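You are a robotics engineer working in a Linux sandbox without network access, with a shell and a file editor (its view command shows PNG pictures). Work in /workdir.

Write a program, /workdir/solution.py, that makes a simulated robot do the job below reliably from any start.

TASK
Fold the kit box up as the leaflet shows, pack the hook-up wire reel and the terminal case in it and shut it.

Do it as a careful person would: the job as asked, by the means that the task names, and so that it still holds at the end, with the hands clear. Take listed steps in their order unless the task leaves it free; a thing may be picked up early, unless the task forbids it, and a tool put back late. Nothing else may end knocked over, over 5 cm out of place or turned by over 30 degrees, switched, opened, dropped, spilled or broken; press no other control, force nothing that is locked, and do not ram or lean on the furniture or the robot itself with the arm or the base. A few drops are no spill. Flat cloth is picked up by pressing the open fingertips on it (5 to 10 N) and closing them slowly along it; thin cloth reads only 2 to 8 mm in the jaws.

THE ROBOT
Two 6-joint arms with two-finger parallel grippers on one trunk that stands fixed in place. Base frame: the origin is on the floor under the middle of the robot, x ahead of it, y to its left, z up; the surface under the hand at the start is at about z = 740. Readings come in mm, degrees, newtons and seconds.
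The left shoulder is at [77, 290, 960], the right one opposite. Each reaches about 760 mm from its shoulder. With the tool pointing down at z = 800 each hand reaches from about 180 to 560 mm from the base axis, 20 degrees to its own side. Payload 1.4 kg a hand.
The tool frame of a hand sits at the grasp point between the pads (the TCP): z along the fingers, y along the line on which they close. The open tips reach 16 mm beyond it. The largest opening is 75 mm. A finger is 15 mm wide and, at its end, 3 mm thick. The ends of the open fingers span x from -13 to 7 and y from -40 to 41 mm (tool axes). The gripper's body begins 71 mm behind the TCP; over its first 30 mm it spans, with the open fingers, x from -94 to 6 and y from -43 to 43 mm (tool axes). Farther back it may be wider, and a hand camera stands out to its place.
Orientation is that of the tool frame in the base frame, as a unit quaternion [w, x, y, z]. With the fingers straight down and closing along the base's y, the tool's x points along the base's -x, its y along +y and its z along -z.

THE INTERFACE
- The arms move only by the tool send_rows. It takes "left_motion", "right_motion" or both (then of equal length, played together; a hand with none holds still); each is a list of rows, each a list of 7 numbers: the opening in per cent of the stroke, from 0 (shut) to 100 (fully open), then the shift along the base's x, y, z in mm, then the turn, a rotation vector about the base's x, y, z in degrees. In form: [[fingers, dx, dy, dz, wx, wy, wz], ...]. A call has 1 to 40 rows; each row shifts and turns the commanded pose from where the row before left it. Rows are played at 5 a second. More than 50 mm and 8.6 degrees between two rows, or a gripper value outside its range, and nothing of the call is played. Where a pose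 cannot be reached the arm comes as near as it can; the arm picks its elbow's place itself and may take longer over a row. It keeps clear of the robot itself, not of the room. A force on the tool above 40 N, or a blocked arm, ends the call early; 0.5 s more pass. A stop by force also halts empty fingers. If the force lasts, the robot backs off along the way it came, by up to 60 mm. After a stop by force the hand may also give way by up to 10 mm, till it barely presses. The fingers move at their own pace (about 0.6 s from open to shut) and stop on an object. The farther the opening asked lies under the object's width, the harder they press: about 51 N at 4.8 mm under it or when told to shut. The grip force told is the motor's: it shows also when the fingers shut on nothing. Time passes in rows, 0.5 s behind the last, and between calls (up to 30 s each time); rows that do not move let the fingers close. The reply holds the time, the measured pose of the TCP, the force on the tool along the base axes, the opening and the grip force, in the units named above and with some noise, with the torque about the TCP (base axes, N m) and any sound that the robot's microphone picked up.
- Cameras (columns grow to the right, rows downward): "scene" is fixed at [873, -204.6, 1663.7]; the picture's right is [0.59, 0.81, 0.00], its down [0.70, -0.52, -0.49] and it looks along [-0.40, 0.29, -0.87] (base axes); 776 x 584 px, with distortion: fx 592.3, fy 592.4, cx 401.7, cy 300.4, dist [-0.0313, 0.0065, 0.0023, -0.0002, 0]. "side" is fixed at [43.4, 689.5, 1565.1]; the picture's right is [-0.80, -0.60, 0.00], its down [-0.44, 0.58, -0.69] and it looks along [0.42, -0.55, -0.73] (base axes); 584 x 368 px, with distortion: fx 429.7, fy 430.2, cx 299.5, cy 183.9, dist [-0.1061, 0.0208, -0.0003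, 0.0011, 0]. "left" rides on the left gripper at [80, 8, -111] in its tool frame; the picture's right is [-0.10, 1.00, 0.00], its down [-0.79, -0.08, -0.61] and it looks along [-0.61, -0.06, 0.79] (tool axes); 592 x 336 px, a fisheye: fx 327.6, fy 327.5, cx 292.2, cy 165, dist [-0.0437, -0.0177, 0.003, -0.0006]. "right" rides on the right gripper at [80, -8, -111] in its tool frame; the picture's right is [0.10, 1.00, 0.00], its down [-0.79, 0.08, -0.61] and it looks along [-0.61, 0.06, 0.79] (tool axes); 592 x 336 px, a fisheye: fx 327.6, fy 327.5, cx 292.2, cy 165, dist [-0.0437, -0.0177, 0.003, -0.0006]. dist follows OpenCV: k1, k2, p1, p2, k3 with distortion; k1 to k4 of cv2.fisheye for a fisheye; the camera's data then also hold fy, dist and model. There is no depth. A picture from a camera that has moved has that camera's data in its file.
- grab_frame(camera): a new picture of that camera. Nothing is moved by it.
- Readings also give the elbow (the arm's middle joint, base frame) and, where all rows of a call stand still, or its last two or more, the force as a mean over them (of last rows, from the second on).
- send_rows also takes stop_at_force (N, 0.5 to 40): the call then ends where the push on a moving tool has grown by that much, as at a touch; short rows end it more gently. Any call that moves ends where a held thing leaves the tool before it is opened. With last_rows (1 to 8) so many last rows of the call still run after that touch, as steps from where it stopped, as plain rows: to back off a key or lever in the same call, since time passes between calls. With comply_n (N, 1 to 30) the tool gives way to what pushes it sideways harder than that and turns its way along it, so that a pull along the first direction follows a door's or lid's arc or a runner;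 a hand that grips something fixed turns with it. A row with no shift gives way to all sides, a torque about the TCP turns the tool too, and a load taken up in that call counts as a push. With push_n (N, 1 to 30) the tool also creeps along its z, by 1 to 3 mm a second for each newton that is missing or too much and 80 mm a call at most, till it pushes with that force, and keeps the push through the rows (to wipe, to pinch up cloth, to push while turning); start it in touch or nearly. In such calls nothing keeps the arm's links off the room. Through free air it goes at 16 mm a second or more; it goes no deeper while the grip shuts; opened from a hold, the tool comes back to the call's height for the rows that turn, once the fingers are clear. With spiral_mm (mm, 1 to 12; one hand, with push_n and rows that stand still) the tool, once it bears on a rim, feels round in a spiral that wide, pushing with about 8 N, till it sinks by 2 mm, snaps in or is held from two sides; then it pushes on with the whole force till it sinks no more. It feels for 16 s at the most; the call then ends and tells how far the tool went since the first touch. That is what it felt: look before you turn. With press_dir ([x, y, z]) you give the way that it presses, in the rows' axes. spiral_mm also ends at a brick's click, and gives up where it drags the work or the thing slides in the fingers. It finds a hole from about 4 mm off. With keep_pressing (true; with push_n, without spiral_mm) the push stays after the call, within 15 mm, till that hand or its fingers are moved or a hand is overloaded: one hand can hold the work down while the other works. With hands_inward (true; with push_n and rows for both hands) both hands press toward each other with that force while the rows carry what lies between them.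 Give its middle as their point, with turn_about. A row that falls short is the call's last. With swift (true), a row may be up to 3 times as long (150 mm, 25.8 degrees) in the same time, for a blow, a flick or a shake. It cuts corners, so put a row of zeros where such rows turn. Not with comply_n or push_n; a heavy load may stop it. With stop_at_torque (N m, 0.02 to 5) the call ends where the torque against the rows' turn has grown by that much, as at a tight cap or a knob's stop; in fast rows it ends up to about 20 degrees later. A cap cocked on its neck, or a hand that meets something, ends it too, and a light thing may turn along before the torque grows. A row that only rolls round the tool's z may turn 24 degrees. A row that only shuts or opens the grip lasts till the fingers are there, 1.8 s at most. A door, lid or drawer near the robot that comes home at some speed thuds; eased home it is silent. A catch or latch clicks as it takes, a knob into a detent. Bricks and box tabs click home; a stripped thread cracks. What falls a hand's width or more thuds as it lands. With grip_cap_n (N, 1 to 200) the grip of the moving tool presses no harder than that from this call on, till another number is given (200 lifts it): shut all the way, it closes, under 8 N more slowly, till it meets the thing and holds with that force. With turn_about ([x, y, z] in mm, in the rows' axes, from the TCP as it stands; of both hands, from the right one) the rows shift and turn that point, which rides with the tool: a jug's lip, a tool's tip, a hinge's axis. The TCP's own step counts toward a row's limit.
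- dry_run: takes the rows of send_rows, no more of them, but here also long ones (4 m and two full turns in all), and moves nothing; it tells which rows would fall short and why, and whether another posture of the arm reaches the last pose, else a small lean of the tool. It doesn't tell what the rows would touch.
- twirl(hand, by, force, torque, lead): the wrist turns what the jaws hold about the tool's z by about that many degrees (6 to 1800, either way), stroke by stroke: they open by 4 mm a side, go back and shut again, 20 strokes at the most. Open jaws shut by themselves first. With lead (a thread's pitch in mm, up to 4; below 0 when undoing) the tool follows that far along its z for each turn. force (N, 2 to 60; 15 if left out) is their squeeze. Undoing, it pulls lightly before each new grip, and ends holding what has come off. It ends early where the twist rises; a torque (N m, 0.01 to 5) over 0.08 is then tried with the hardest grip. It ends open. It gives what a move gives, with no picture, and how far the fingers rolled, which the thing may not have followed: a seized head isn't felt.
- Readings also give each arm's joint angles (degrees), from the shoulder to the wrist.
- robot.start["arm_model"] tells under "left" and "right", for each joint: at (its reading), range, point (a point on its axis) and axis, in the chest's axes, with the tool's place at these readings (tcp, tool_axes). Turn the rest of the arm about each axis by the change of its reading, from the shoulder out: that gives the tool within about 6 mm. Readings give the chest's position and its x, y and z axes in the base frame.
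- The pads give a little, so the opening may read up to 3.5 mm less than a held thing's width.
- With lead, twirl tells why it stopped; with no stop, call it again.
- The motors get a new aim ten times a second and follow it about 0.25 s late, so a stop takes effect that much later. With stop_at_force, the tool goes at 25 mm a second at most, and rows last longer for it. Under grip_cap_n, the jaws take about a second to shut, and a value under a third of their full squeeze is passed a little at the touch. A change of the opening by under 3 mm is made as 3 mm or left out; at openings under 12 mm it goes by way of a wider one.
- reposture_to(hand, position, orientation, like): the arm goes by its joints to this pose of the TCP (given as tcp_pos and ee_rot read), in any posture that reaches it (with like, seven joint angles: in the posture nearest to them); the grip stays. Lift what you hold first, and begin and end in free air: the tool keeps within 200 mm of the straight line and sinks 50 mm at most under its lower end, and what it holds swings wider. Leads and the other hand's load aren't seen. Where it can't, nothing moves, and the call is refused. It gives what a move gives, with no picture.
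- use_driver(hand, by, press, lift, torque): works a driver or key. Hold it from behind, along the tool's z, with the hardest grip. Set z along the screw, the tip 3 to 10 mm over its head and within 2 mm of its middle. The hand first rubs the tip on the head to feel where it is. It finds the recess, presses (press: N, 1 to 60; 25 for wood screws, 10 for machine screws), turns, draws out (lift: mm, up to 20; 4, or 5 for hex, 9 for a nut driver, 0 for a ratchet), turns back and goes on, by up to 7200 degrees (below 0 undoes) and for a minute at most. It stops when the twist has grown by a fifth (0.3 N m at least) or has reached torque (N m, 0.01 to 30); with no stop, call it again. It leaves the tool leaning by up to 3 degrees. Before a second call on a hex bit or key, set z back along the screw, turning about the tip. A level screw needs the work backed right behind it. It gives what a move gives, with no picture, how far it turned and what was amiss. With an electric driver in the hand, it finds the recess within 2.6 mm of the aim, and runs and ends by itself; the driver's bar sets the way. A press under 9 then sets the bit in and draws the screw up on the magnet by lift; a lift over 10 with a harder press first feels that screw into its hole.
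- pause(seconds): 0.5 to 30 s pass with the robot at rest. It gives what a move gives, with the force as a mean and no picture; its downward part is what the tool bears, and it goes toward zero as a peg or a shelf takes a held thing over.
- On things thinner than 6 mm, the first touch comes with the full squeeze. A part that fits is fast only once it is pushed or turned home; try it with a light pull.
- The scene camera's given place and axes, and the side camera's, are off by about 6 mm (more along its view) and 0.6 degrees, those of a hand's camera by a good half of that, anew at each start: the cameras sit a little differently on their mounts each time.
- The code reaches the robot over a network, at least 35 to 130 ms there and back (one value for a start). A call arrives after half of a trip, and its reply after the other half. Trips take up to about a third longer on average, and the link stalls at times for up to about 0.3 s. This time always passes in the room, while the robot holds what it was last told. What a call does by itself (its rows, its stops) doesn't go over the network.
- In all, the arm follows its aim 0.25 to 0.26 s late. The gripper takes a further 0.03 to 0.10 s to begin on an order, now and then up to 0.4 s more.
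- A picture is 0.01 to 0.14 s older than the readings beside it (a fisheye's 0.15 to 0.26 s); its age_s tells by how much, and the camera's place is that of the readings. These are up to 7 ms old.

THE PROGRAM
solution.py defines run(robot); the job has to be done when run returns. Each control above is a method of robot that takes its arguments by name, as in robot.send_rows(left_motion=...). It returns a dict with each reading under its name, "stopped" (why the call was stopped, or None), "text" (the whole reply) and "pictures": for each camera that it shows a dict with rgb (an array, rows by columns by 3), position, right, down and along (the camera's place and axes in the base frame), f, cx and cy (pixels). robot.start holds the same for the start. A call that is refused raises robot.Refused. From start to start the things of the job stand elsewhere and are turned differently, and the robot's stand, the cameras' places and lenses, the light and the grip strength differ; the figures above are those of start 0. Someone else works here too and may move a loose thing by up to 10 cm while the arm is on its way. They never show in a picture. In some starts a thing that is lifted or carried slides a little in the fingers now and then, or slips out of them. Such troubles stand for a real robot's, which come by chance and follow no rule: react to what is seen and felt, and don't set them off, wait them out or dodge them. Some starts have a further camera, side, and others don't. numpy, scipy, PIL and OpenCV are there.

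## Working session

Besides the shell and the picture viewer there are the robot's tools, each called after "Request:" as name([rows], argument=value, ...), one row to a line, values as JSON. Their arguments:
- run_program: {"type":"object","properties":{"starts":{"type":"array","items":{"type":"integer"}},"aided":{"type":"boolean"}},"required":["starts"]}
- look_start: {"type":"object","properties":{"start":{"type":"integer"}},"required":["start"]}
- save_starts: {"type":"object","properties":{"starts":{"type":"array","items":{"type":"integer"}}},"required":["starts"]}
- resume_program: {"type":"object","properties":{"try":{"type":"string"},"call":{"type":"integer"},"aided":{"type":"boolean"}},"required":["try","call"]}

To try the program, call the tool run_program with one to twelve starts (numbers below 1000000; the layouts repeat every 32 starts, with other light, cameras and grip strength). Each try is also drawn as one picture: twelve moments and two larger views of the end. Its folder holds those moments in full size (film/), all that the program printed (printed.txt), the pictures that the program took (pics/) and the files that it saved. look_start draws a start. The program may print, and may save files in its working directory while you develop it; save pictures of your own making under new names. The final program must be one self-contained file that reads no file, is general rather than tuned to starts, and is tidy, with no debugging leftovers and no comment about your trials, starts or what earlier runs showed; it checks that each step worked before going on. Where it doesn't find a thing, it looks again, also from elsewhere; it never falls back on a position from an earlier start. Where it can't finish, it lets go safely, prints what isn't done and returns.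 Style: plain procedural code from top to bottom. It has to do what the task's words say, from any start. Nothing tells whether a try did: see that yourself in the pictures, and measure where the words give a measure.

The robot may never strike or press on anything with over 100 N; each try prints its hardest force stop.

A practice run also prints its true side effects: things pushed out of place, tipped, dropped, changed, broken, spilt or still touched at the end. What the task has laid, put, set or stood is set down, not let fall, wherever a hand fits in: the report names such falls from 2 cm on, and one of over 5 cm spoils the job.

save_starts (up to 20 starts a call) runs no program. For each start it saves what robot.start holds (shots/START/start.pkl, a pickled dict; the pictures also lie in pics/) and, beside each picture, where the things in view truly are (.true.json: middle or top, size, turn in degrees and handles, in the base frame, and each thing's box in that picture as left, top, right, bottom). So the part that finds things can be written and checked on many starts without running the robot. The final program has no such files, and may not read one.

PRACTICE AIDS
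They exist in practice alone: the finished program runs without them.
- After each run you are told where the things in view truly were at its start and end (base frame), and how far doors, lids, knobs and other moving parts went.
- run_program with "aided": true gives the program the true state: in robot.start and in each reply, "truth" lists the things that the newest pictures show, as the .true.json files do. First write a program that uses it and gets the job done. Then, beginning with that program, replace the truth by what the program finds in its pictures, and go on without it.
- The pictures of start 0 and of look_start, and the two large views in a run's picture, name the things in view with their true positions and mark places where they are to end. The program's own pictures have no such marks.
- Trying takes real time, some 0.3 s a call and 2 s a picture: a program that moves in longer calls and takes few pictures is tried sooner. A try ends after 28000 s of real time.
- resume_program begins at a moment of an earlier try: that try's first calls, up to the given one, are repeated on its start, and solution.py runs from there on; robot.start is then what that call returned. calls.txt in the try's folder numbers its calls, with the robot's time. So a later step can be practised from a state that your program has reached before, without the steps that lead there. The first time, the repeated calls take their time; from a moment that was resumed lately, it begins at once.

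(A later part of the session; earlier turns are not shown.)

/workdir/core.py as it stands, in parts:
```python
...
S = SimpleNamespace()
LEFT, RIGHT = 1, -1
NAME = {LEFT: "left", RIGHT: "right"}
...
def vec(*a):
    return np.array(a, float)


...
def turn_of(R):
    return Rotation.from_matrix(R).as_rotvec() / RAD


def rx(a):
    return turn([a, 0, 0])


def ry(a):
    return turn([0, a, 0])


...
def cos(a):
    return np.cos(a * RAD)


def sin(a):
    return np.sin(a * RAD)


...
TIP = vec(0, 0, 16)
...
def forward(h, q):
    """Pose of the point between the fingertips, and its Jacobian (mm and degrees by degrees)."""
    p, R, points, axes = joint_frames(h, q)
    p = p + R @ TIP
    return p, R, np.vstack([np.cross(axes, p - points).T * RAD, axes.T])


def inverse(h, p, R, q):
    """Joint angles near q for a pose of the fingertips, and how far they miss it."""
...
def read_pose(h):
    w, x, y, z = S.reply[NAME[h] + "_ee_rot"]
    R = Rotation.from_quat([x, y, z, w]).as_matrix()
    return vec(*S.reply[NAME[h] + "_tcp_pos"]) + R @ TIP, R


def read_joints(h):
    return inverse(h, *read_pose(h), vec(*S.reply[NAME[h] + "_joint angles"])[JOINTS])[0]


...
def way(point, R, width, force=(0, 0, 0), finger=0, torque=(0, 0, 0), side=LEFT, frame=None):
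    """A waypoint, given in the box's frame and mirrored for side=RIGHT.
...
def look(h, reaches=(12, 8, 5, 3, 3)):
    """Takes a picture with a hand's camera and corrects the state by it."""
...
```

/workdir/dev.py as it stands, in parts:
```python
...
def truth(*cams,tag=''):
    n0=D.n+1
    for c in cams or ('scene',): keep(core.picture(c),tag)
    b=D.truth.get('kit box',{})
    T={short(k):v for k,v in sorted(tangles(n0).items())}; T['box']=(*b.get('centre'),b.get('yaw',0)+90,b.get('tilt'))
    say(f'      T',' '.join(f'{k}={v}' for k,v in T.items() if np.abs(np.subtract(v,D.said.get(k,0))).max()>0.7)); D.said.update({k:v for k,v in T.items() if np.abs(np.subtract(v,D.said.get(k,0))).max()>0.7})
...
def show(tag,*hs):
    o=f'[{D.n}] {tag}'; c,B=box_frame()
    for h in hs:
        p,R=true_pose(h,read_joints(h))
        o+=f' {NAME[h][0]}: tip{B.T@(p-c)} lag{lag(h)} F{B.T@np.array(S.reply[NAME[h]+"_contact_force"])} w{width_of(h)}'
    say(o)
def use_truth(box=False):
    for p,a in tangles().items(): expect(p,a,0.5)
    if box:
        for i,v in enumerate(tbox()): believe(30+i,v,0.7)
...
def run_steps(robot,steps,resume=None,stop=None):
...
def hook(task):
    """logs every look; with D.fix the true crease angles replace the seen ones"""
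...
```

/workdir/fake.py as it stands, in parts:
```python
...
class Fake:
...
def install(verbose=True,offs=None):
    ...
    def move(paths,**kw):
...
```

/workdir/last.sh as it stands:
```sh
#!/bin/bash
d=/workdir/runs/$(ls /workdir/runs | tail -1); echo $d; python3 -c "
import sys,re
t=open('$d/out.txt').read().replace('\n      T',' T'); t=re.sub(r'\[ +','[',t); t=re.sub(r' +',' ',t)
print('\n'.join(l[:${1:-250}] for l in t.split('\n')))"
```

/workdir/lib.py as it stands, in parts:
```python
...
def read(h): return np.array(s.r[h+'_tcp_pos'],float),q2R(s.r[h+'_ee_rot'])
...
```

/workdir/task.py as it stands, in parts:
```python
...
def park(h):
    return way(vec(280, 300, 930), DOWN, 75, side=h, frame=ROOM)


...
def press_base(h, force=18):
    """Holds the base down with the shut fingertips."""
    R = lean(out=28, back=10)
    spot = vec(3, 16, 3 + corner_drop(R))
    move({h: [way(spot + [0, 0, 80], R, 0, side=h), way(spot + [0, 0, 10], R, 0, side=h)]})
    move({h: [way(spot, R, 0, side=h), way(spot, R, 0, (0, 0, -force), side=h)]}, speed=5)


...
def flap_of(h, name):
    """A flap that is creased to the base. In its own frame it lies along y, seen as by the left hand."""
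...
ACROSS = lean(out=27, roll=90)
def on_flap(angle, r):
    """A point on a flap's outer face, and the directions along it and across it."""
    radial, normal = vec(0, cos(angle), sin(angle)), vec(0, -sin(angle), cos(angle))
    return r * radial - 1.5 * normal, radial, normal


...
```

```bash
cd /workdir; cat fake.py; ./last.sh | tail -30; ls runs/026_start0 runs/026_start0/pics | head -80
```

```text
"""offline check of reach and clearance: python3 fake.py first_step [last_step]"""
import sys,pickle,traceback,os
import core,task,clear
from core import *
np.set_printoptions(precision=0,suppress=True,linewidth=200)
class Fake:
    start=pickle.load(open('/workdir/shots/0/start.pkl','rb'))
    def send_rows(s,**kw): return s.start
    pause=send_rows
LOG=[]; CM={}
def install(verbose=True,offs=None):
    set_up(Fake()); S.x[BOX]=task.BENCH
    if offs is not None: S.x[:30]=offs
    core.read_joints=task.read_joints=lambda h: S.arm[h].q
    task.look=lambda *a,**k: None; task.find_fingertips=lambda c: True
    for h in NAME: CM[h]=S.arm[h].q
    rows0,move0=core.rows_to,core.move
    def rows(h,*a):
        r=rows0(h,*a); CM[h]=inverse(h,*S.arm[h].sent,S.arm[h].q)[0]; LOG.append((h,dict(CM),{k:(S.arm[k].q.copy(),S.arm[k].width) for k in NAME})); return r
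    def move(paths,**kw):
        LOG.clear(); fr=sys._getframe(1); r=move0(paths,**kw); g=(999,); lim=(999,); low=(999,); box=(999,); plat=(999,)
        o,B=box_frame(); Rs,ts=panel_frames(S.x[FOLD])
        for h,cm,tr in LOG[::-2]:
            C={k:clear.cloud(k,cm[k],tr[k][1]) for k in NAME}; g=min(g,clear.gap(C[1],C[-1]))
            c=C[h]; d=np.hypot(np.maximum(c[:,0]-150,0),np.maximum(c[:,2]-850,0))-c[:,3]+20*(c[:,4]>=2); plat=min(plat,(round(d.min()),clear.PART[int(c[d.argmin(),4])]))
            m=np.minimum(cm[h]-S.arm[h].range[:,0],S.arm[h].range[:,1]-cm[h]); lim=min(lim,(round(m.min()),NAME[h][0],int(m.argmin())+1))
            T=clear.cloud(h,tr[h][0],tr[h][1]); T=T[T[:,4]>0]; z=T[:,2]-T[:,3]-TABLE; low=min(low,(round(z.min()),clear.PART[int(T[z.argmin(),4])]))
            X=(T[:,:3]-o)@B
            for k,H in enumerate(HULLS):
                L=(X-ts[k])@Rs[k]; d=np.hypot(np.maximum((L[:,:2]@H[:,:2].T-H[:,2]).max(1),0),L[:,2])-T[:,3]-1.5
                box=min(box,(round(d.min()),clear.PART[int(T[d.argmin(),4])],PARTS[k]))
        if verbose=='all' or g[0]<45 or lim[0]<15 or low[0]<25 or box[0]<10 or plat[0]<50: print(f'{fr.f_code.co_name}:{fr.f_lineno} gap',g,'lim',lim,'low',low,'box',box,'plat',plat)
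        return r
    core.rows_to=rows; task.move=move
STATE={'fold_ears':{'side':84},'raise_front':{'side':84,'ear':72},'raise_back':{'side':90,'front ear':90,'back ear':85,'front wall':90,'wall top':90,'inner wall':90}}
def preset(d):
    for k,a in d.items():
        for p in PARTS:
            if p==k or (p.endswith(k) and k in('side','ear','front ear','back ear','wing')): expect(p,a,1)
if __name__=='__main__':
    install('all' if os.environ.get('V') else True); preset(STATE.get(sys.argv[1],{}))
    task.move({h:[task.park(h)] for h in NAME})
    exec(os.environ.get('X',''),vars(task))
    for n in sys.argv[1:]: getattr(task,n)()
[112] free r: tip[73.1 -42.5 48.5] lag[-8.9 -3.6 -21.8] F[4. 2.5 -0.6] w0.0 T rbe=85.5 rs=78.6
[115] pushed r: tip[1.5 -81.2 36.9] lag[1.5 3.8 0.9] F[-2.3 -3.1 0.8] w0.0 T rs=91.9
[117] free r: tip[-1.5 -104.1 39. ] lag[-1.5 0.9 -1. ] F[-0.2 0.7 -0.6] w0.0 T rs=86.5
[120] look r 262/398 box [427. -4.6 -2.8] err [-0. -0.6 0.2] rfe=86~0/85.8 rbe=86~1/85.5
[127] 50 l: tip[-98.3 54.3 19.7] lag[-1.1 2.6 -0.8] F[0.6 -0.2 -1.7] w0.0 T lfe=47.6 ls=88.5
[129] 75 l: tip[-81.4 45. 24.6] lag[-0.2 4.7 -1.9] F[-1.7 1. -0.6] w0.0 T lfe=76.4 ls=89.3
[131] 100 l: tip[-63.9 40.3 27.5] lag[-0.1 4.1 -1.5] F[-2. 2.2 0.4] w0.0 T lfe=106.7
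[133] 120 l: tip[-43.2 37.9 32.4] lag[6. -0.3 3.4] F[-1.9 1.1 1.1] w0.0 T lfe=125.5
[135] 140 l: tip[-28.6 45.1 32.6] lag[6.4 -0.6 3.6] F[-2.8 1.5 1.4] w0.0 T lfe=141.2 ls=88.0
[137] held l: tip[-28.6 45.1 32.6] lag[6.4 -0.6 3.6] F[-2.8 1.5 1.4] w0.0 T 
[139] free l: tip[-81.4 39.4 79.1] lag[0. 0.5 1.8] F[0.4 1. -0.1] w0.0 T lfe=83.2 ls=82.9
[143] 50 l: tip[94.2 53.8 14. ] lag[-3.9 1.4 -2. ] F[-0.8 0.6 -0.2] w0.0 T lbe=54.5 ls=84.6
[145] 75 l: tip[77.8 41.7 18.1] lag[-4.4 1.2 -1.4] F[-2.1 1.3 0.5] w0.0 T lbe=83.0
[147] 100 l: tip[60.6 39.1 17.8] lag[-4.8 3.2 -4.2] F[2.5 -0.4 -0.6] w0.0 T lbe=114.9 ls=87.8
[149] 120 l: tip[41.2 37.5 20. ] lag[-11.7 1.4 -2. ] F[0.9 0. 0. ] w0.0 T lbe=131.0 ls=85.7
[151] 140 l: tip[28.7 42.8 18.9] lag[-10.4 2. -3.1] F[2.6 -2.2 0.1] w0.0 T lbe=144.2
[153] held l: tip[28.7 42.8 18.9] lag[-10.4 2. -3.1] F[2.6 -2.2 0.1] w0.0 T ls=84.7
[155] free l: tip[82.7 39. 70.3] lag[0.7 -0. 0. ] F[2.2 -1.8 0.3] w0.0 T lbe=84.6 ls=77.4
[158] pushed l: tip[-0. 83.9 37.8] lag[-0. -1.1 1.8] F[-2.8 3. 0.9] w0.0 T ls=92.0
[160] free l: tip[-2.4 105.8 38.1] lag[-2.4 0.8 -1.9] F[0.8 0.1 -0.5] w0.0 T ls=85.2
[163] look l 258/381 box [427.5 -2.8 -3.6] err [0.5 1.2 -0.6] lfe=84~1/83.1 lbe=85~1/84.6
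== checkpoint fold_ears call 164 t=264.5 cpu=3
[169] look l 136/225 box [426.4 -3.4 -3.3] err [-0.6 -0.4 -0.3] 
[170] prised l: tip[-82.2 11.6 81.6] lag[47.7 -9.7 22. ] F[-0.1 0.5 -0.6] w40.3 T box=(427.0, -3.0, 741.0, -3.0, 0)
[174] look l 144/232 box [426.2 -3.4 -3.3] err [-0.8 -0.4 -0.3] fw=1~0/0.5
[176] swing 92 force 2.0 trail -13.4 l: tip[-32.7 18.8 114.7] lag[13.6 -2.2 6.4] F[-1.9 -0.4 -1.1] w34.1
[176] over l: tip[-32.7 18.8 114.7] lag[13.6 -2.2 6.4] F[-1.9 -0.4 -1.1] w34.1 T 
[180] look l 90/205 box [426.3 -3.3 -3.2] err [-0.7 -0.3 -0.2] fw=45~5/0.4
== checkpoint raise_front call 180 t=293.5 cpu=4

runs/026_start0:
calls.txt
cams.pkl
ck_fold_ears.pkl
ck_raise_front.pkl
film
film.png
out.txt
pics
printed.txt
solution.py

runs/026_start0/pics:
109_scene.json
109_scene.png
111_scene.json
111_scene.png
113_scene.json
113_scene.png
115_scene.json
115_scene.png
117_scene.json
117_scene.png
119_scene.json
119_scene.png
121_scene.json
121_scene.png
125_scene.json
125_scene.png
127_scene.json
127_scene.png
129_scene.json
129_scene.png
131_scene.json
131_scene.png
133_scene.json
133_scene.png
135_scene.json
135_scene.png
137_scene.json
137_scene.png
140_scene.json
140_scene.png
142_scene.json
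142_scene.png
144_right.json
144_right.png
153_scene.json
153_scene.png
155_scene.json
155_scene.png
157_scene.json
157_scene.png
159_scene.json
159_scene.png
161_scene.json
161_scene.png
163_scene.json
163_scene.png
165_scene.json
165_scene.png
169_scene.json
169_scene.png
171_scene.json
171_scene.png
173_scene.json
173_scene.png
175_scene.json
175_scene.png
177_scene.json
177_scene.png
179_scene.json
179_scene.png
181_scene.json
181_scene.png
184_scene.json
184_scene.png
186_scene.json
186_scene.png
188_left.json
```

View /workdir/start0/pics/000_scene.png

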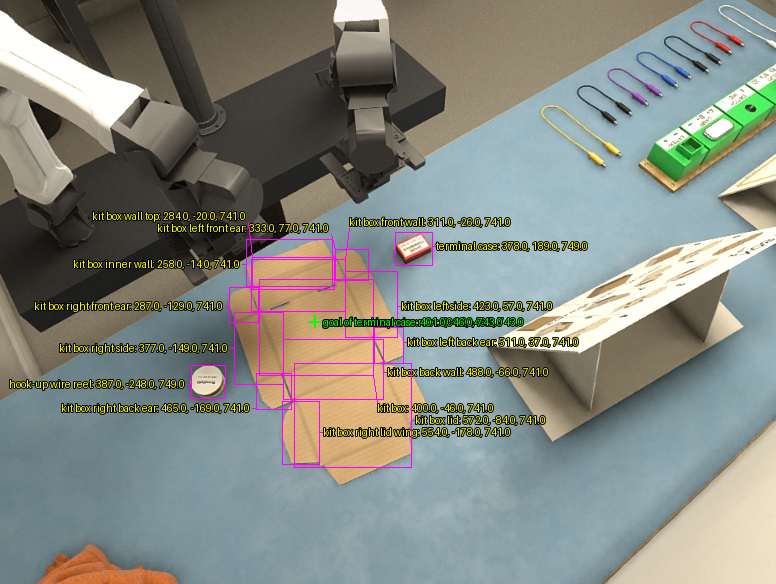

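```bash
cd /workdir; ls runs/026_start0/pics | tail -20; cat runs/026_start0/calls.txt | tail -22 | cut -c1-200; cat mont.py
```

```text
179_scene.json
179_scene.png
181_scene.json
181_scene.png
184_scene.json
184_scene.png
186_scene.json
186_scene.png
188_left.json
188_left.png
194_left.json
194_left.png
197_scene.json
197_scene.png
200_left.json
200_left.png
203_scene.json
203_scene.png
206_left.json
206_left.png
159 257.2 s grab_frame
160 258.7 s send_rows
161 258.7 s grab_frame
162 262.2 s send_rows
163 262.2 s grab_frame
164 264.5 s send_rows
165 266.3 s send_rows
166 267.7 s send_rows
167 269.6 s send_rows
168 271.6 s send_rows
169 271.7 s grab_frame
170 276.8 s send_rows
171 276.8 s grab_frame
172 279.4 s send_rows
173 280.6 s send_rows
174 280.6 s grab_frame
175 282.8 s send_rows
176 289.7 s send_rows
177 289.7 s grab_frame
178 292.3 s send_rows
179 293.5 s send_rows
180 293.5 s grab_frame
import sys, cv2, numpy as np
def mont(files, out, cols=4, w=None, labels=None):
    ims=[cv2.imread(f) if isinstance(f,str) else f for f in files]
    if w is None: w=ims[0].shape[1]
    ims=[cv2.resize(i,(w,int(i.shape[0]*w/i.shape[1])),interpolation=cv2.INTER_AREA if w<i.shape[1] else cv2.INTER_CUBIC) for i in ims]
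    h=max(i.shape[0] for i in ims)
    rows=(len(ims)+cols-1)//cols
    M=np.zeros((rows*h,cols*w,3),np.uint8)
    for k,i in enumerate(ims):
        r,c=divmod(k,cols); M[r*h:r*h+i.shape[0],c*w:(c+1)*w]=i
        t=labels[k] if labels else (files[k].split('/')[-1] if isinstance(files[k],str) else str(k))
        cv2.putText(M,str(t),(c*w+4,r*h+16),0,0.5,(0,0,0),3); cv2.putText(M,str(t),(c*w+4,r*h+16),0,0.5,(0,255,255),1)
    cv2.imwrite(out,M)
if __name__=='__main__':
    mont(sys.argv[4:],sys.argv[1],int(sys.argv[2]),int(sys.argv[3]))
```

View /workdir/runs/026_start0/film.png

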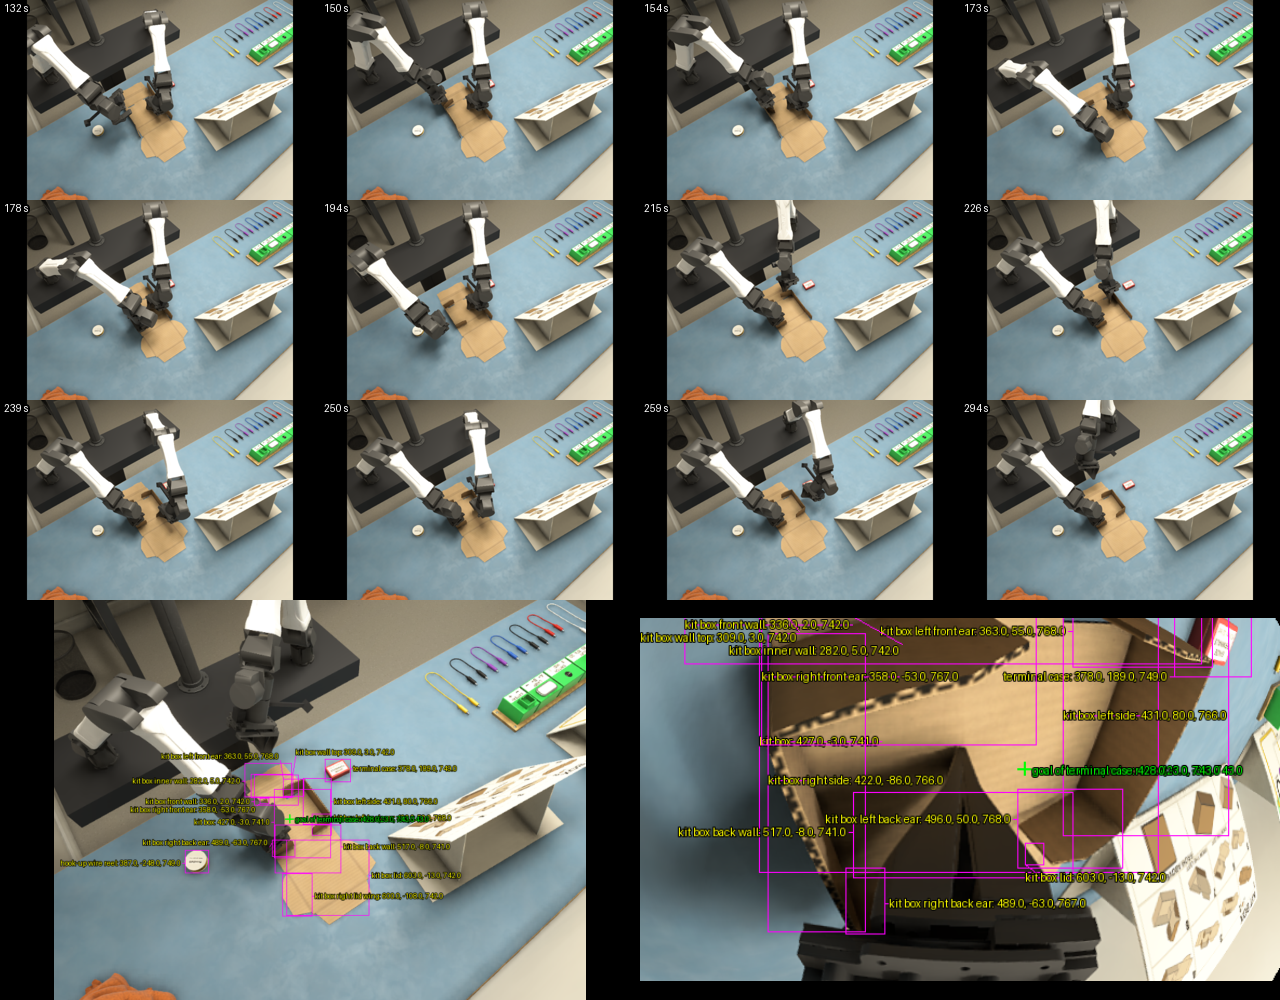

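```bash
cd /workdir; cat > exp.py <<'EOF'
import task
from task import *
from dev import show, truth, say, keep, D
def prise2():
    h = LEFT
    flap = flap_of(h, "front wall")
    move({h: [way(vec(-120, 60, 110), ACROSS, 40, side=h)]}, spin=8)
    press_base(-h, force=20)
    R, need = rx(-8) @ flap.stance, 1600 * flap.torque / flap.length
    def pad(angle, push=0, lift=0, gap=0, height=0):
        point, radial, normal = on_flap(angle, flap.length + gap)
        return way(point + [0, 0, height + 5.5 * abs(R[2, 0])], R, 40, lift * normal - push * radial, flap.finger, side=h, frame=flap.frame)
    def st(tag,*w,**k):
        move({h:list(w)},rest=2,**k); show(tag,h); truth('left',tag=tag)
    move({h: [pad(0, gap=8, height=70), pad(0, gap=8, height=14)]}, rest=1)
    task.look(h)
    for z in (6,3,1.5,0,-1.5,-3,-5):
        move({h:[pad(0,gap=8,height=z)]},speed=2,rest=2); show(f'z{z}',h)
    truth('left')
    st('down',pad(0,0,-4,gap=8),speed=5)
    st('touch',pad(0,1,-4),speed=5)
    st('3',pad(0,3,-4),speed=5)
    st('6',pad(0,6,-4),speed=5)
    st('9',pad(0,9,-4),speed=5)
    st('9',pad(0,9,0),speed=5)
    for a,l in ((7,1.2),(14,2.5),(21,3.7)):
        st(str(a),pad(a,9,l),speed=5)
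EOF
cat > solution.py <<'EOF'
import sys; sys.path.insert(0,'/workdir')
from dev import *
import task, exp
hook(task)
def seed(): use_truth(True)
def run(robot):
    run_steps(robot,[seed,task.survey,task.centre_blank,task.fold_sides,task.fold_ears,exp.prise2],resume=('026_start0','fold_ears'))
EOF
```

```text
(no output)
```

Request:
resume_program(try="026_start0", call=164, aided=true)

```text
start 0: the program ran to its end; ended at 294 s after 31 calls; force stops 0; side effects: kb is still touched; picture: runs/027_start0/film.png
truly, at the start (base frame, mm): kit box middle [400.0, -46.0, 741.0], turned -103.0 degrees; hook-up wire reel middle [387.0, -248.0, 749.0], turned -128.0 degrees; kit box inside top [401.0, -46.0, 743.0], turned -103.0 degrees; terminal case middle [378.0, 189.0, 749.0], turned -97.0 degrees; kit box right front ear middle [287.0, -129.0, 741.0], turned to -0.0 degrees (shut 90.0, open 0.0); kit box left front ear middle [333.0, 77.0, 741.0], turned to -0.0 degrees (shut 90.0, open 0.0); kit box right side middle [377.0, -149.0, 741.0], turned to -0.0 degrees (shut 90.0, open 0.0); kit box front wall middle [311.0, -26.0, 741.0], turned to -0.0 degrees (shut 90.0, open 0.0); kit box wall top middle [284.0, -20.0, 741.0], turned to -0.0 degrees (shut 90.0, open 0.0); kit box inner wall middle [258.0, -14.0, 741.0], turned to 0.0 degrees (shut 90.0, open 0.0); kit box left side middle [423.0, 57.0, 741.0], turned to -0.0 degrees (shut 90.0, open 0.0); kit box right back ear middle [465.0, -169.0, 741.0], turned to 0.0 degrees (shut 90.0, open 0.0); kit box back wall middle [488.0, -66.0, 741.0], turned to -0.0 degrees (shut 90.0, open 0.0); kit box left back ear middle [511.0, 37.0, 741.0], turned to 0.0 degrees (shut 90.0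, open 0.0); kit box right lid wing middle [554.0, -178.0, 741.0], turned to 0.0 degrees (shut 90.0, open 0.0); kit box lid middle [572.0, -84.0, 741.0], turned to -0.0 degrees (shut 90.0, open 0.0)
truly, at the end (base frame, mm): kit box middle [427.0, -3.0, 741.0], turned -93.0 degrees; hook-up wire reel middle [387.0, -248.0, 749.0], turned -128.0 degrees; kit box inside top [429.0, -3.0, 743.0], turned -93.0 degrees; terminal case middle [378.0, 189.0, 749.0], turned -97.0 degrees; kit box right side middle [422.0, -86.0, 766.0], turned to 86.4 degrees (shut 90.0, open 0.0); kit box right front ear middle [359.0, -53.0, 767.0], turned to 85.7 degrees (shut 90.0, open 0.0); kit box right back ear middle [489.0, -63.0, 767.0], turned to 85.5 degrees (shut 90.0, open 0.0); kit box left front ear middle [363.0, 55.0, 768.0], turned to 83.1 degrees (shut 90.0, open 0.0); kit box front wall middle [336.0, 2.0, 742.0], turned to 0.6 degrees (shut 90.0, open 0.0); kit box back wall middle [518.0, -8.0, 741.0], turned to 0.1 degrees (shut 90.0, open 0.0); kit box wall top middle [309.0, 3.0, 742.0], turned to -0.6 degrees (shut 90.0, open 0.0); kit box left back ear middle [496.0, 50.0, 768.0], turned to 84.5 degrees (shut 90.0, open 0.0); kit box left side middle [432.0, 80.0, 766.0], turned to 85.1 degrees (shut 90.0, open 0.0); kit box inner wall middle [282.0, 5.0, 742.0], turned to -0.7 degrees (shut 90.0, open 0.0); kit box lid middle [603.0, -13.0, 742.0], turned to -0.1 degrees (shut 90.0, open 0.0); kit box right lid wing middle [600.0, -108.0, 742.0], turned to 0.1 degrees (shut 90.0, open 0.0)
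truly, parts that move: kit box right front ear turns from 90 (shut) to 0 (open) degrees: -0 at the start, -10.7 to 145.9 on the way, 85.7 at the end; kit box left front ear turns from 90 (shut) to 0 (open) degrees: -0 at the start, -7 to 141.5 on the way, 83.1 at the end; kit box right side turns from 90 (shut) to 0 (open) degrees: -0 at the start, -0 to 92 on the way, 86.4 at the end; kit box front wall turns from 90 (shut) to 0 (open) degrees: -0 at the start, -0 to 4.8 on the way, 0.6 at the end; kit box wall top turns from 90 (shut) to 0 (open) degrees: -0 at the start, -0.6 to 8.3 on the way, -0.6 at the end; kit box inner wall turns from 90 (shut) to 0 (open) degrees: 0 at the start, -0.7 to 7.8 on the way, -0.7 at the end; kit box left side turns from 90 (shut) to 0 (open) degrees: -0 at the start, -0 to 92 on the way, 85.1 at the end; kit box right back ear turns from 90 (shut) to 0 (open) degrees: 0 at the start, -10.7 to 146.3 on the way, 85.5 at the end
```

```bash
cd /workdir; ./last.sh
```

```text
/workdir/runs/027_start0
[169] look l 135/225 box [426.3 -3.5 -3.3] err [-0.7 -0.5 -0.3] 
[170] z6 l: tip[-154.5 22.5 9.7] lag[-1.5 1. -1.5] F[0.5 0. 0.2] w40.3
[171] z3 l: tip[-154.6 22.8 6.5] lag[-1.7 1.3 -1.7] F[0.4 0. 3.1] w40.0
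[172] z1.5 l: tip[-154.7 22.7 6.4] lag[-1.8 1.2 -0.3] F[0.1 0.7 4. ] w40.0
[173] z0 l: tip[-154.8 22.7 6.3] lag[-1.8 1.2 1.1] F[-0.5 2. 6.1] w40.0
[174] z-1.5 l: tip[-154.8 22.7 6.1] lag[-1.8 1.2 2.4] F[-0.7 2.4 7.6] w40.0
[175] z-3 l: tip[-154.8 22.7 6. ] lag[-1.8 1.2 3.8] F[-0.9 3.4 8.8] w40.3
[176] z-5 l: tip[-154.8 22.8 5.9] lag[-1.8 1.3 5.7] F[-1.1 3.5 11.9] w40.3 T lbe=84.5 lfe=83.1 ls=85.2 rbe=85.5 rfe=85.7 rs=86.4 box=(427.0, -3.0, 741.0, -3.0, 0)
[178] down l: tip[-153.9 22.2 7.1] lag[-0.9 0.7 1.9] F[-0.9 0.3 3.8] w40.0 T 
[180] touch l: tip[-153.7 23.1 5.4] lag[-8.8 1.7 0.1] F[-4.6 2.4 9.3] w40.3 T 
[182] 3 l: tip[-153.9 23.9 5.1] lag[-8.9 2.5 -0.1] F[-5.5 3.4 9.4] w40.6 T 
[184] 6 l: tip[-149.9 25.5 5.2] lag[-5. 4. -0.] F[-8. 1.4 6.3] w40.9 T 
[186] 9 l: tip[-150.3 27. 4.8] lag[-5.3 5.6 -0.4] F[-10. 1.4 7. ] w41.2 T 
[188] 9 l: tip[-150.3 27.6 4.7] lag[-5.4 6.2 -0.6] F[-10.2 1.4 1.7] w41.2 T 
[190] 7 l: tip[-149.3 27.4 14.8] lag[-4.9 6. -2.5] F[-10.2 2. -0.2] w41.2 T fw=3.1 iw=1.8 wt=2.2
[192] 14 l: tip[-146.5 27.9 28.4] lag[-4.2 6.5 -0.9] F[-10.2 1.1 0.2] w41.2 T fw=4.8 iw=7.8 wt=8.3
[194] 21 l: tip[-73.2 5. 79.2] lag[65.7 -16.4 38.3] F[-0.4 -0.2 0.2] w40.3 T fw=0.6 iw=-0.7 wt=-0.6
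== checkpoint prise2 call 195 t=293.5 cpu=1
```

```bash
cd /workdir; cat > exp.py <<'EOF'
import task
from task import *
from dev import show, truth, say, keep, D
def chain(wall, curl, r=44.5):
    a = np.array([wall, wall + curl / 2, wall + curl])
    L = [48, 6.9, r]
    radial, normal = vec(-cos(a[2]), 0, sin(a[2])), vec(sin(a[2]), 0, cos(a[2]))
    return vec(-66.6 - cos(a) @ L, 15, 1.5 + sin(a) @ L) - 1.5 * normal, radial, normal
def st(h,tag,*w,**k):
    move({h:list(w)},rest=1,**k); show(tag,h); truth('left',tag=tag)
def prise2():
    h = LEFT
    move({h: [way(vec(-120, 60, 110), ACROSS, 40, side=h)]}, spin=8)
    press_base(-h, force=24)
    R = ry(-8) @ ACROSS
    def pad(wall, curl, push=0, lift=0, gap=0, height=0):
        point, radial, normal = chain(wall, curl, 44.5 + gap)
        return way(point + [0, 0, height + 5.5 * abs(R[2, 0])], R, 40, lift * normal - push * radial, -1, side=h)
    move({h: [pad(0,0, gap=8, height=70), pad(0,0, gap=8, height=14)]}, rest=1)
    task.look(h)
    st(h,'push',pad(0,0,0,-2.5,gap=8),pad(0,0,2,-2.5),pad(0,0,13,-2),speed=5)
    for a in ((2,4,13,1.2),(4,10,13,2.5),(4,20,13,3.7),(3,30,13,3.7),(2,40,12,3.7),(1,50,12,3.5),(0,60,11,3.2)):
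        st(h,str(a),pad(*a),speed=5)
    st(h,'back',pad(0,35,6,1),pad(0,22,3,0),pad(0,18,gap=12),speed=5)
EOF
```

```text
(no output)
```

Request:
resume_program(try="026_start0", call=164, aided=true)

```text
start 0: the program ran to its end; ended at 287 s after 23 calls; force stops 0; side effects: kb is still touched; picture: runs/028_start0/film.png
truly, at the start (base frame, mm): kit box middle [400.0, -46.0, 741.0], turned -103.0 degrees; hook-up wire reel middle [387.0, -248.0, 749.0], turned -128.0 degrees; kit box inside top [401.0, -46.0, 743.0], turned -103.0 degrees; terminal case middle [378.0, 189.0, 749.0], turned -97.0 degrees; kit box right front ear middle [287.0, -129.0, 741.0], turned to -0.0 degrees (shut 90.0, open 0.0); kit box left front ear middle [333.0, 77.0, 741.0], turned to -0.0 degrees (shut 90.0, open 0.0); kit box right side middle [377.0, -149.0, 741.0], turned to -0.0 degrees (shut 90.0, open 0.0); kit box front wall middle [311.0, -26.0, 741.0], turned to -0.0 degrees (shut 90.0, open 0.0); kit box wall top middle [284.0, -20.0, 741.0], turned to -0.0 degrees (shut 90.0, open 0.0); kit box inner wall middle [258.0, -14.0, 741.0], turned to 0.0 degrees (shut 90.0, open 0.0); kit box left side middle [423.0, 57.0, 741.0], turned to -0.0 degrees (shut 90.0, open 0.0); kit box right back ear middle [465.0, -169.0, 741.0], turned to 0.0 degrees (shut 90.0, open 0.0); kit box back wall middle [488.0, -66.0, 741.0], turned to -0.0 degrees (shut 90.0, open 0.0); kit box left back ear middle [511.0, 37.0, 741.0], turned to 0.0 degrees (shut 90.0, open 0.0); kit box right lid wing middle [554.0, -178.0, 741.0], turned to 0.0 degrees (shut 90.0, open 0.0); kit box lid middle [572.0, -84.0, 741.0], turned to -0.0 degrees (shut 90.0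, open 0.0)
truly, at the end (base frame, mm): kit box middle [427.0, -3.0, 741.0], turned -94.0 degrees; hook-up wire reel middle [387.0, -248.0, 749.0], turned -128.0 degrees; kit box inside top [429.0, -3.0, 743.0], turned -94.0 degrees; terminal case middle [378.0, 189.0, 749.0], turned -97.0 degrees; kit box inner wall middle [283.0, 6.0, 742.0], turned to -0.0 degrees (shut 90.0, open 0.0); kit box wall top middle [309.0, 4.0, 742.0], turned to -0.0 degrees (shut 90.0, open 0.0); kit box right side middle [422.0, -86.0, 766.0], turned to 86.4 degrees (shut 90.0, open 0.0); kit box front wall middle [337.0, 2.0, 742.0], turned to 0.0 degrees (shut 90.0, open 0.0); kit box right front ear middle [359.0, -53.0, 767.0], turned to 85.7 degrees (shut 90.0, open 0.0); kit box right back ear middle [489.0, -64.0, 767.0], turned to 85.4 degrees (shut 90.0, open 0.0); kit box left front ear middle [364.0, 55.0, 768.0], turned to 83.1 degrees (shut 90.0, open 0.0); kit box back wall middle [518.0, -9.0, 741.0], turned to 0.0 degrees (shut 90.0, open 0.0); kit box left back ear middle [497.0, 49.0, 768.0], turned to 84.5 degrees (shut 90.0, open 0.0); kit box left side middle [433.0, 80.0, 766.0], turned to 85.1 degrees (shut 90.0, open 0.0); kit box lid middle [603.0, -14.0, 742.0], turned to -0.0 degrees (shut 90.0, open 0.0); kit box right lid wing middle [600.0, -109.0, 742.0], turned to 0.1 degrees (shut 90.0, open 0.0)
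truly, parts that move: kit box right front ear turns from 90 (shut) to 0 (open) degrees: -0 at the start, -0 to 85.7 on the way, 85.7 at the end; kit box left front ear turns from 90 (shut) to 0 (open) degrees: -0 at the start, -0 to 83.1 on the way, 83.1 at the end; kit box right side turns from 90 (shut) to 0 (open) degrees: -0 at the start, -0 to 86.4 on the way, 86.4 at the end; kit box front wall turns from 90 (shut) to 0 (open) degrees: -0 at the start, -0 to 0.3 on the way, 0 at the end; kit box wall top turns from 90 (shut) to 0 (open) degrees: -0 at the start, -0.1 to -0 on the way, -0 at the end; kit box inner wall turns from 90 (shut) to 0 (open) degrees: 0 at the start, 0 to 0 on the way, -0 at the end; kit box left side turns from 90 (shut) to 0 (open) degrees: -0 at the start, -0 to 85.2 on the way, 85.1 at the end; kit box right back ear turns from 90 (shut) to 0 (open) degrees: 0 at the start, 0 to 85.5 on the way, 85.4 at the end
```

```bash
cd /workdir; ./last.sh
```

```text
/workdir/runs/028_start0
[169] look l 133/221 box [426.2 -3.6 -3.3] err [-0.8 -0.6 -0.3] 
[170] push l: tip[-147.9 23.7 4.5] lag[-1.7 8.7 -0.8] F[-14.7 3. 4.8] w41.5 T lbe=84.5 lfe=83.1 ls=85.2 rbe=85.5 rfe=85.7 rs=86.4 box=(427.0, -3.0, 741.0, -3.0, 0)
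[172] !! ['stopped in row 3 (left hand): the arm was blocked (hand on something outside); the commanded pose is now the measured one']
[172] (2, 4, 13, 1.2) l: tip[-151.4 23.1 7.5] lag[0. 0. 0.] F[-1.1 0.9 0.1] w40.3 T 
[174] (4, 10, 13, 2.5) l: tip[-45.2 -8.5 72. ] lag[99.8 -23.5 51.5] F[-0.1 -0.6 -0.6] w40.3 T box=(427.0, -3.0, 741.0, -4.0, 0)
[176] (4, 20, 13, 3.7) l: tip[-39.3 -4.4 79.3] lag[103.3 -19.4 50.8] F[-0.6 -0.3 -0.6] w40.3 T 
[178] (3, 30, 13, 3.7) l: tip[-43.3 1.7 75.6] lag[96.2 -13.3 41.2] F[-0.2 0.2 -1.1] w40.3 T 
[180] (2, 40, 12, 3.7) l: tip[-52.5 8.1 69.3] lag[82.7 -6.9 29.6] F[0.6 -1.2 -1.5] w40.3 T 
[182] (1, 50, 12, 3.5) l: tip[-59. 14.1 64.9] lag[71.1 -0.9 20.6] F[-0.2 -0.7 0.1] w40.3 T 
[184] (0, 60, 11, 3.2) l: tip[-68.1 18.9 59.2] lag[56.2 3.9 11.2] F[-1.2 0.9 1.8] w40.3 T 
[186] back l: tip[-140.7 13.6 28.1] lag[15.1 -1.4 4.2] F[-0.3 0.3 -0.4] w40.3 T 
== checkpoint prise2 call 187 t=286.8 cpu=1
```

```bash
cd /workdir; python3 - <<'EOF'
import re
s=open('exp.py').read()
s=s.replace("pad(0,0,13,-2)","pad(0,0,10.5,-2)")
s=s.replace("((2,4,13,1.2),(4,10,13,2.5),(4,20,13,3.7),(3,30,13,3.7),(2,40,12,3.7),(1,50,12,3.5),(0,60,11,3.2))","((2,4,10.5,1.2),(4,10,10.5,2.3),(4,20,10.5,3.2),(3,30,10.5,3.2),(2,40,10.5,3.2),(1,50,10.5,3.2),(0,60,10,3.0))")
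s=s.replace("show(tag,h); truth","show(tag,h); off(h); truth")
s+='''
def off(h):
    q=read_joints(h); qc=inverse(h,*S.arm[h].sent,q)[0]; p,R=read_pose(h)
    say('      dq',qc-q,'dp',np.linalg.norm(S.arm[h].sent[0]-S.arm[h].sent[1]@TIP-p+R@TIP).round(),'dR',np.linalg.norm(turn_of(S.arm[h].sent[1]@R.T)).round(1))
'''
open('exp.py','w').write(s)
EOF
```

```text
(no output)
```

Request:
resume_program(try="026_start0", call=164, aided=true)

```text
start 0: the program ran to its end; ended at 287 s after 23 calls; force stops 0; side effects: kb is still touched; picture: runs/029_start0/film.png
truly, at the start (base frame, mm): kit box middle [400.0, -46.0, 741.0], turned -103.0 degrees; hook-up wire reel middle [387.0, -248.0, 749.0], turned -128.0 degrees; kit box inside top [401.0, -46.0, 743.0], turned -103.0 degrees; terminal case middle [378.0, 189.0, 749.0], turned -97.0 degrees; kit box right front ear middle [287.0, -129.0, 741.0], turned to -0.0 degrees (shut 90.0, open 0.0); kit box left front ear middle [333.0, 77.0, 741.0], turned to -0.0 degrees (shut 90.0, open 0.0); kit box right side middle [377.0, -149.0, 741.0], turned to -0.0 degrees (shut 90.0, open 0.0); kit box front wall middle [311.0, -26.0, 741.0], turned to -0.0 degrees (shut 90.0, open 0.0); kit box wall top middle [284.0, -20.0, 741.0], turned to -0.0 degrees (shut 90.0, open 0.0); kit box inner wall middle [258.0, -14.0, 741.0], turned to 0.0 degrees (shut 90.0, open 0.0); kit box left side middle [423.0, 57.0, 741.0], turned to -0.0 degrees (shut 90.0, open 0.0); kit box right back ear middle [465.0, -169.0, 741.0], turned to 0.0 degrees (shut 90.0, open 0.0); kit box back wall middle [488.0, -66.0, 741.0], turned to -0.0 degrees (shut 90.0, open 0.0); kit box left back ear middle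 [511.0, 37.0, 741.0], turned to 0.0 degrees (shut 90.0, open 0.0); kit box right lid wing middle [554.0, -178.0, 741.0], turned to 0.0 degrees (shut 90.0, open 0.0); kit box lid middle [572.0, -84.0, 741.0], turned to -0.0 degrees (shut 90.0, open 0.0)
truly, at the end (base frame, mm): kit box middle [428.0, -3.0, 741.0], turned -94.0 degrees; hook-up wire reel middle [387.0, -248.0, 749.0], turned -128.0 degrees; kit box inside top [430.0, -4.0, 743.0], turned -94.0 degrees; terminal case middle [378.0, 189.0, 749.0], turned -97.0 degrees; kit box inner wall middle [283.0, 6.0, 742.0], turned to -0.0 degrees (shut 90.0, open 0.0); kit box wall top middle [310.0, 4.0, 742.0], turned to 0.1 degrees (shut 90.0, open 0.0); kit box right side middle [423.0, -86.0, 766.0], turned to 86.4 degrees (shut 90.0, open 0.0); kit box front wall middle [337.0, 2.0, 742.0], turned to 0.3 degrees (shut 90.0, open 0.0); kit box right front ear middle [359.0, -53.0, 767.0], turned to 85.7 degrees (shut 90.0, open 0.0); kit box right back ear middle [490.0, -64.0, 767.0], turned to 85.4 degrees (shut 90.0, open 0.0); kit box left front ear middle [365.0, 55.0, 768.0], turned to 83.1 degrees (shut 90.0, open 0.0); kit box back wall middle [519.0, -9.0, 742.0], turned to 0.0 degrees (shut 90.0, open 0.0); kit box left back ear middle [497.0, 49.0, 768.0], turned to 84.4 degrees (shut 90.0, open 0.0); kit box left side middle [433.0, 80.0, 766.0], turned to 85.1 degrees (shut 90.0, open 0.0); kit box lid middle [604.0, -15.0, 742.0], turned to -0.0 degrees (shut 90.0, open 0.0); kit box right lid wing middle [601.0, -110.0, 742.0], turned to 0.1 degrees (shut 90.0, open 0.0)
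truly, parts that move: kit box right front ear turns from 90 (shut) to 0 (open) degrees: -0 at the start, -0 to 85.7 on the way, 85.7 at the end; kit box left front ear turns from 90 (shut) to 0 (open) degrees: -0 at the start, -0 to 83.1 on the way, 83.1 at the end; kit box right side turns from 90 (shut) to 0 (open) degrees: -0 at the start, -0 to 86.4 on the way, 86.4 at the end; kit box front wall turns from 90 (shut) to 0 (open) degrees: -0 at the start, -0 to 0.9 on the way, 0.3 at the end; kit box wall top turns from 90 (shut) to 0 (open) degrees: -0 at the start, -0 to 0.1 on the way, 0.1 at the end; kit box inner wall turns from 90 (shut) to 0 (open) degrees: 0 at the start, 0 to 0 on the way, -0 at the end; kit box left side turns from 90 (shut) to 0 (open) degrees: -0 at the start, -0 to 85.2 on the way, 85.1 at the end; kit box right back ear turns from 90 (shut) to 0 (open) degrees: 0 at the start, 0 to 85.5 on the way, 85.4 at the end
```

```bash
cd /workdir; ./last.sh
```

```text
/workdir/runs/029_start0
[169] look l 133/221 box [426.3 -3.5 -3.3] err [-0.7 -0.5 -0.3] 
[170] push l: tip[-147.6 22.8 4.8] lag[-1.5 7.8 -0.5] F[-12.1 2.6 4.6] w41.2
 dq [-2.2 0.4 -2.6 -11.3 6.8 -3. ] dp 79.0 dR 16.2 T lbe=84.5 lfe=83.1 ls=85.2 rbe=85.5 rfe=85.7 rs=86.4 box=(427.0, -3.0, 741.0, -3.0, 0)
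[172] !! ['stopped in row 3 (left hand): the arm was blocked (hand on something outside); the commanded pose is now the measured one']
[172] (2, 4, 10.5, 1.2) l: tip[-152.1 22.7 8.1] lag[0. 0. 0.] F[-0.8 -0.1 0.5] w40.3
 dq [0. 0. 0. 0. 0. 0.] dp 0.0 dR 0.0 T fw=0.9
[174] (4, 10, 10.5, 2.3) l: tip[-61.3 -7. 61.6] lag[83.7 -22. 41.1] F[1.3 0.3 -0.8] w40.3
 dq [-0.2 -1.9 -0.2 2.5 -1. 0.8] dp 8.0 dR 1.4 T box=(428.0, -3.0, 741.0, -4.0, 0)
[176] (4, 20, 10.5, 3.2) l: tip[-55.6 -3.1 69.8] lag[87.1 -18.1 41.3] F[-0.5 -0.3 -0.5] w40.3
 dq [-0. -1.5 -0.4 3.6 -1.3 0.6] dp 8.0 dR 2.2 T 
[178] (3, 30, 10.5, 3.2) l: tip[-58.4 2.2 67.6] lag[81.1 -12.8 33.2] F[-0.2 0.2 -1.2] w40.3
 dq [0.1 -1.5 -0.5 3.7 -1.3 0.7] dp 9.0 dR 2.3 T 
[180] (2, 40, 10.5, 3.2) l: tip[-62.5 8.6 64.2] lag[72.8 -6.4 24.6] F[0.3 -1.1 -1.3] w40.3
 dq [0.1 -1.4 -0.5 3.3 -1.3 0.7] dp 8.0 dR 2.1 T 
[182] (1, 50, 10.5, 3.2) l: tip[-65.5 13.2 62.5] lag[64.6 -1.8 18.3] F[-0.8 -0.3 0.3] w40.3
 dq [-0.1 -1. -0.5 3.4 -1.6 0.7] dp 9.0 dR 2.7 T 
[184] (0, 60, 10, 3.0) l: tip[-72.8 19.5 57.8] lag[51.5 4.5 9.8] F[-0.8 1.1 0.3] w40.3
 dq [-0. 0.5 -0.8 3.3 -1.8 0.4] dp 12.0 dR 3.6 T 
[186] back l: tip[-138.9 12.4 29.3] lag[16.9 -2.6 5.5] F[1.3 0.1 -0.8] w40.3
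 dq [0.6 -0.5 0.2 2.8 -2.1 1.4] dp 16.0 dR 3.8 T 
== checkpoint prise2 call 187 t=287.2 cpu=1
```

```bash
cd /workdir; cat > blk.py <<'EOF'
import fake,core,task,sys
from core import *
np.set_printoptions(precision=1,suppress=True,linewidth=200)
fake.install(False)
rows0=core.rows_to; M=[]
def rows(h,*a):
    r=rows0(h,*a); arm=S.arm[h]; qc=inverse(h,*arm.sent,arm.q)[0]; p,R,_=forward(h,arm.q)
    M.append((np.abs(qc-arm.q).max(),qc-arm.q,np.linalg.norm(arm.sent[0]-arm.sent[1]@TIP-p+R@TIP),np.linalg.norm(turn_of(arm.sent[1]@R.T)))); return r
core.rows_to=rows
def move(paths,**k):
    M.clear(); r=core.move(paths,**k); fr=sys._getframe(1); m=max(M,key=lambda m:m[0])
    if m[0]>6: print(fr.f_code.co_name,fr.f_lineno,'dq',m[1],'dp',round(m[2]),'dR',round(m[3],1),'rows>10',sum(m[0]>10 for m in M),'rows>70mm',sum(m[2]>70 for m in M))
    return r
task.move=move
move({h:[task.park(h)] for h in NAME})
for n in sys.argv[1:]: getattr(task,n)()
EOF
python3 blk.py fold_sides raise_front; grep -h "stopped\|blocked" runs/*/out.txt | sort | uniq -c | sort -rn | head
```

```text
press_base 81 dq [ 0.2  7.3  4.2  5.6  6.8 -1.7] dp 112 dR 18.0 rows>10 0 rows>70mm 3
prise 127 dq [  4.1  -2.1  -2.2  -6.5 -11.3   3.7] dp 85 dR 15.5 rows>10 8 rows>70mm 9
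prise 130 dq [ 2.7  0.7 -0.4 -6.  -7.8  2. ] dp 48 dR 9.7 rows>10 0 rows>70mm 0
lift_off 86 dq [ 0.2  6.   3.4  4.4  5.4 -1.3] dp 92 dR 14.6 rows>10 0 rows>70mm 2
press_base 81 dq [ 0.2  7.3  4.2  5.6  7.6 -1.7] dp 113 dR 18.4 rows>10 0 rows>70mm 3
prise 127 dq [  4.1  -2.1  -2.2  -6.4 -11.    3.7] dp 84 dR 15.3 rows>10 7 rows>70mm 9
prise 130 dq [ 2.7  0.7 -0.4 -6.  -7.6  2. ] dp 48 dR 9.5 rows>10 0 rows>70mm 0
lift_off 86 dq [ 0.2  6.   3.4  4.4  6.2 -1.3] dp 93 dR 14.9 rows>10 0 rows>70mm 2
press_base 81 dq [ 0.2  8.   4.6  6.3  8.4 -1.9] dp 124 dR 20.3 rows>10 0 rows>70mm 3
prise 127 dq [-2.1 -1.9 -2.5 -7.4  5.5 -2.5] dp 71 dR 13.8 rows>10 0 rows>70mm 3
prise 130 dq [-1.2  0.5 -0.7 -6.1  4.8 -1.2] dp 38 dR 8.4 rows>10 0 rows>70mm 0
      2 [172] !! ['stopped in row 3 (left hand): the arm was blocked (hand on something outside); the commanded pose is now the measured one']
      1 [55] !! ['stopped in row 14 (left hand): the force on the tool passed its limit at 42 N (the readings are from after the stop); the commanded pose is now the measured one']
      1 [30] down l: tip[329.8  81.8 758.8] e[0. 0. 0.] r[0. 0. 0.] F[-0.3 -0.5  1. ] w75.0 ['stops so far: 1, the hardest at 40 N', 'stopped in row 9 (left hand): the force on the tool passed its limit at 40 N (the readings are from after the stop); the commanded pose is now the measured one']
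```

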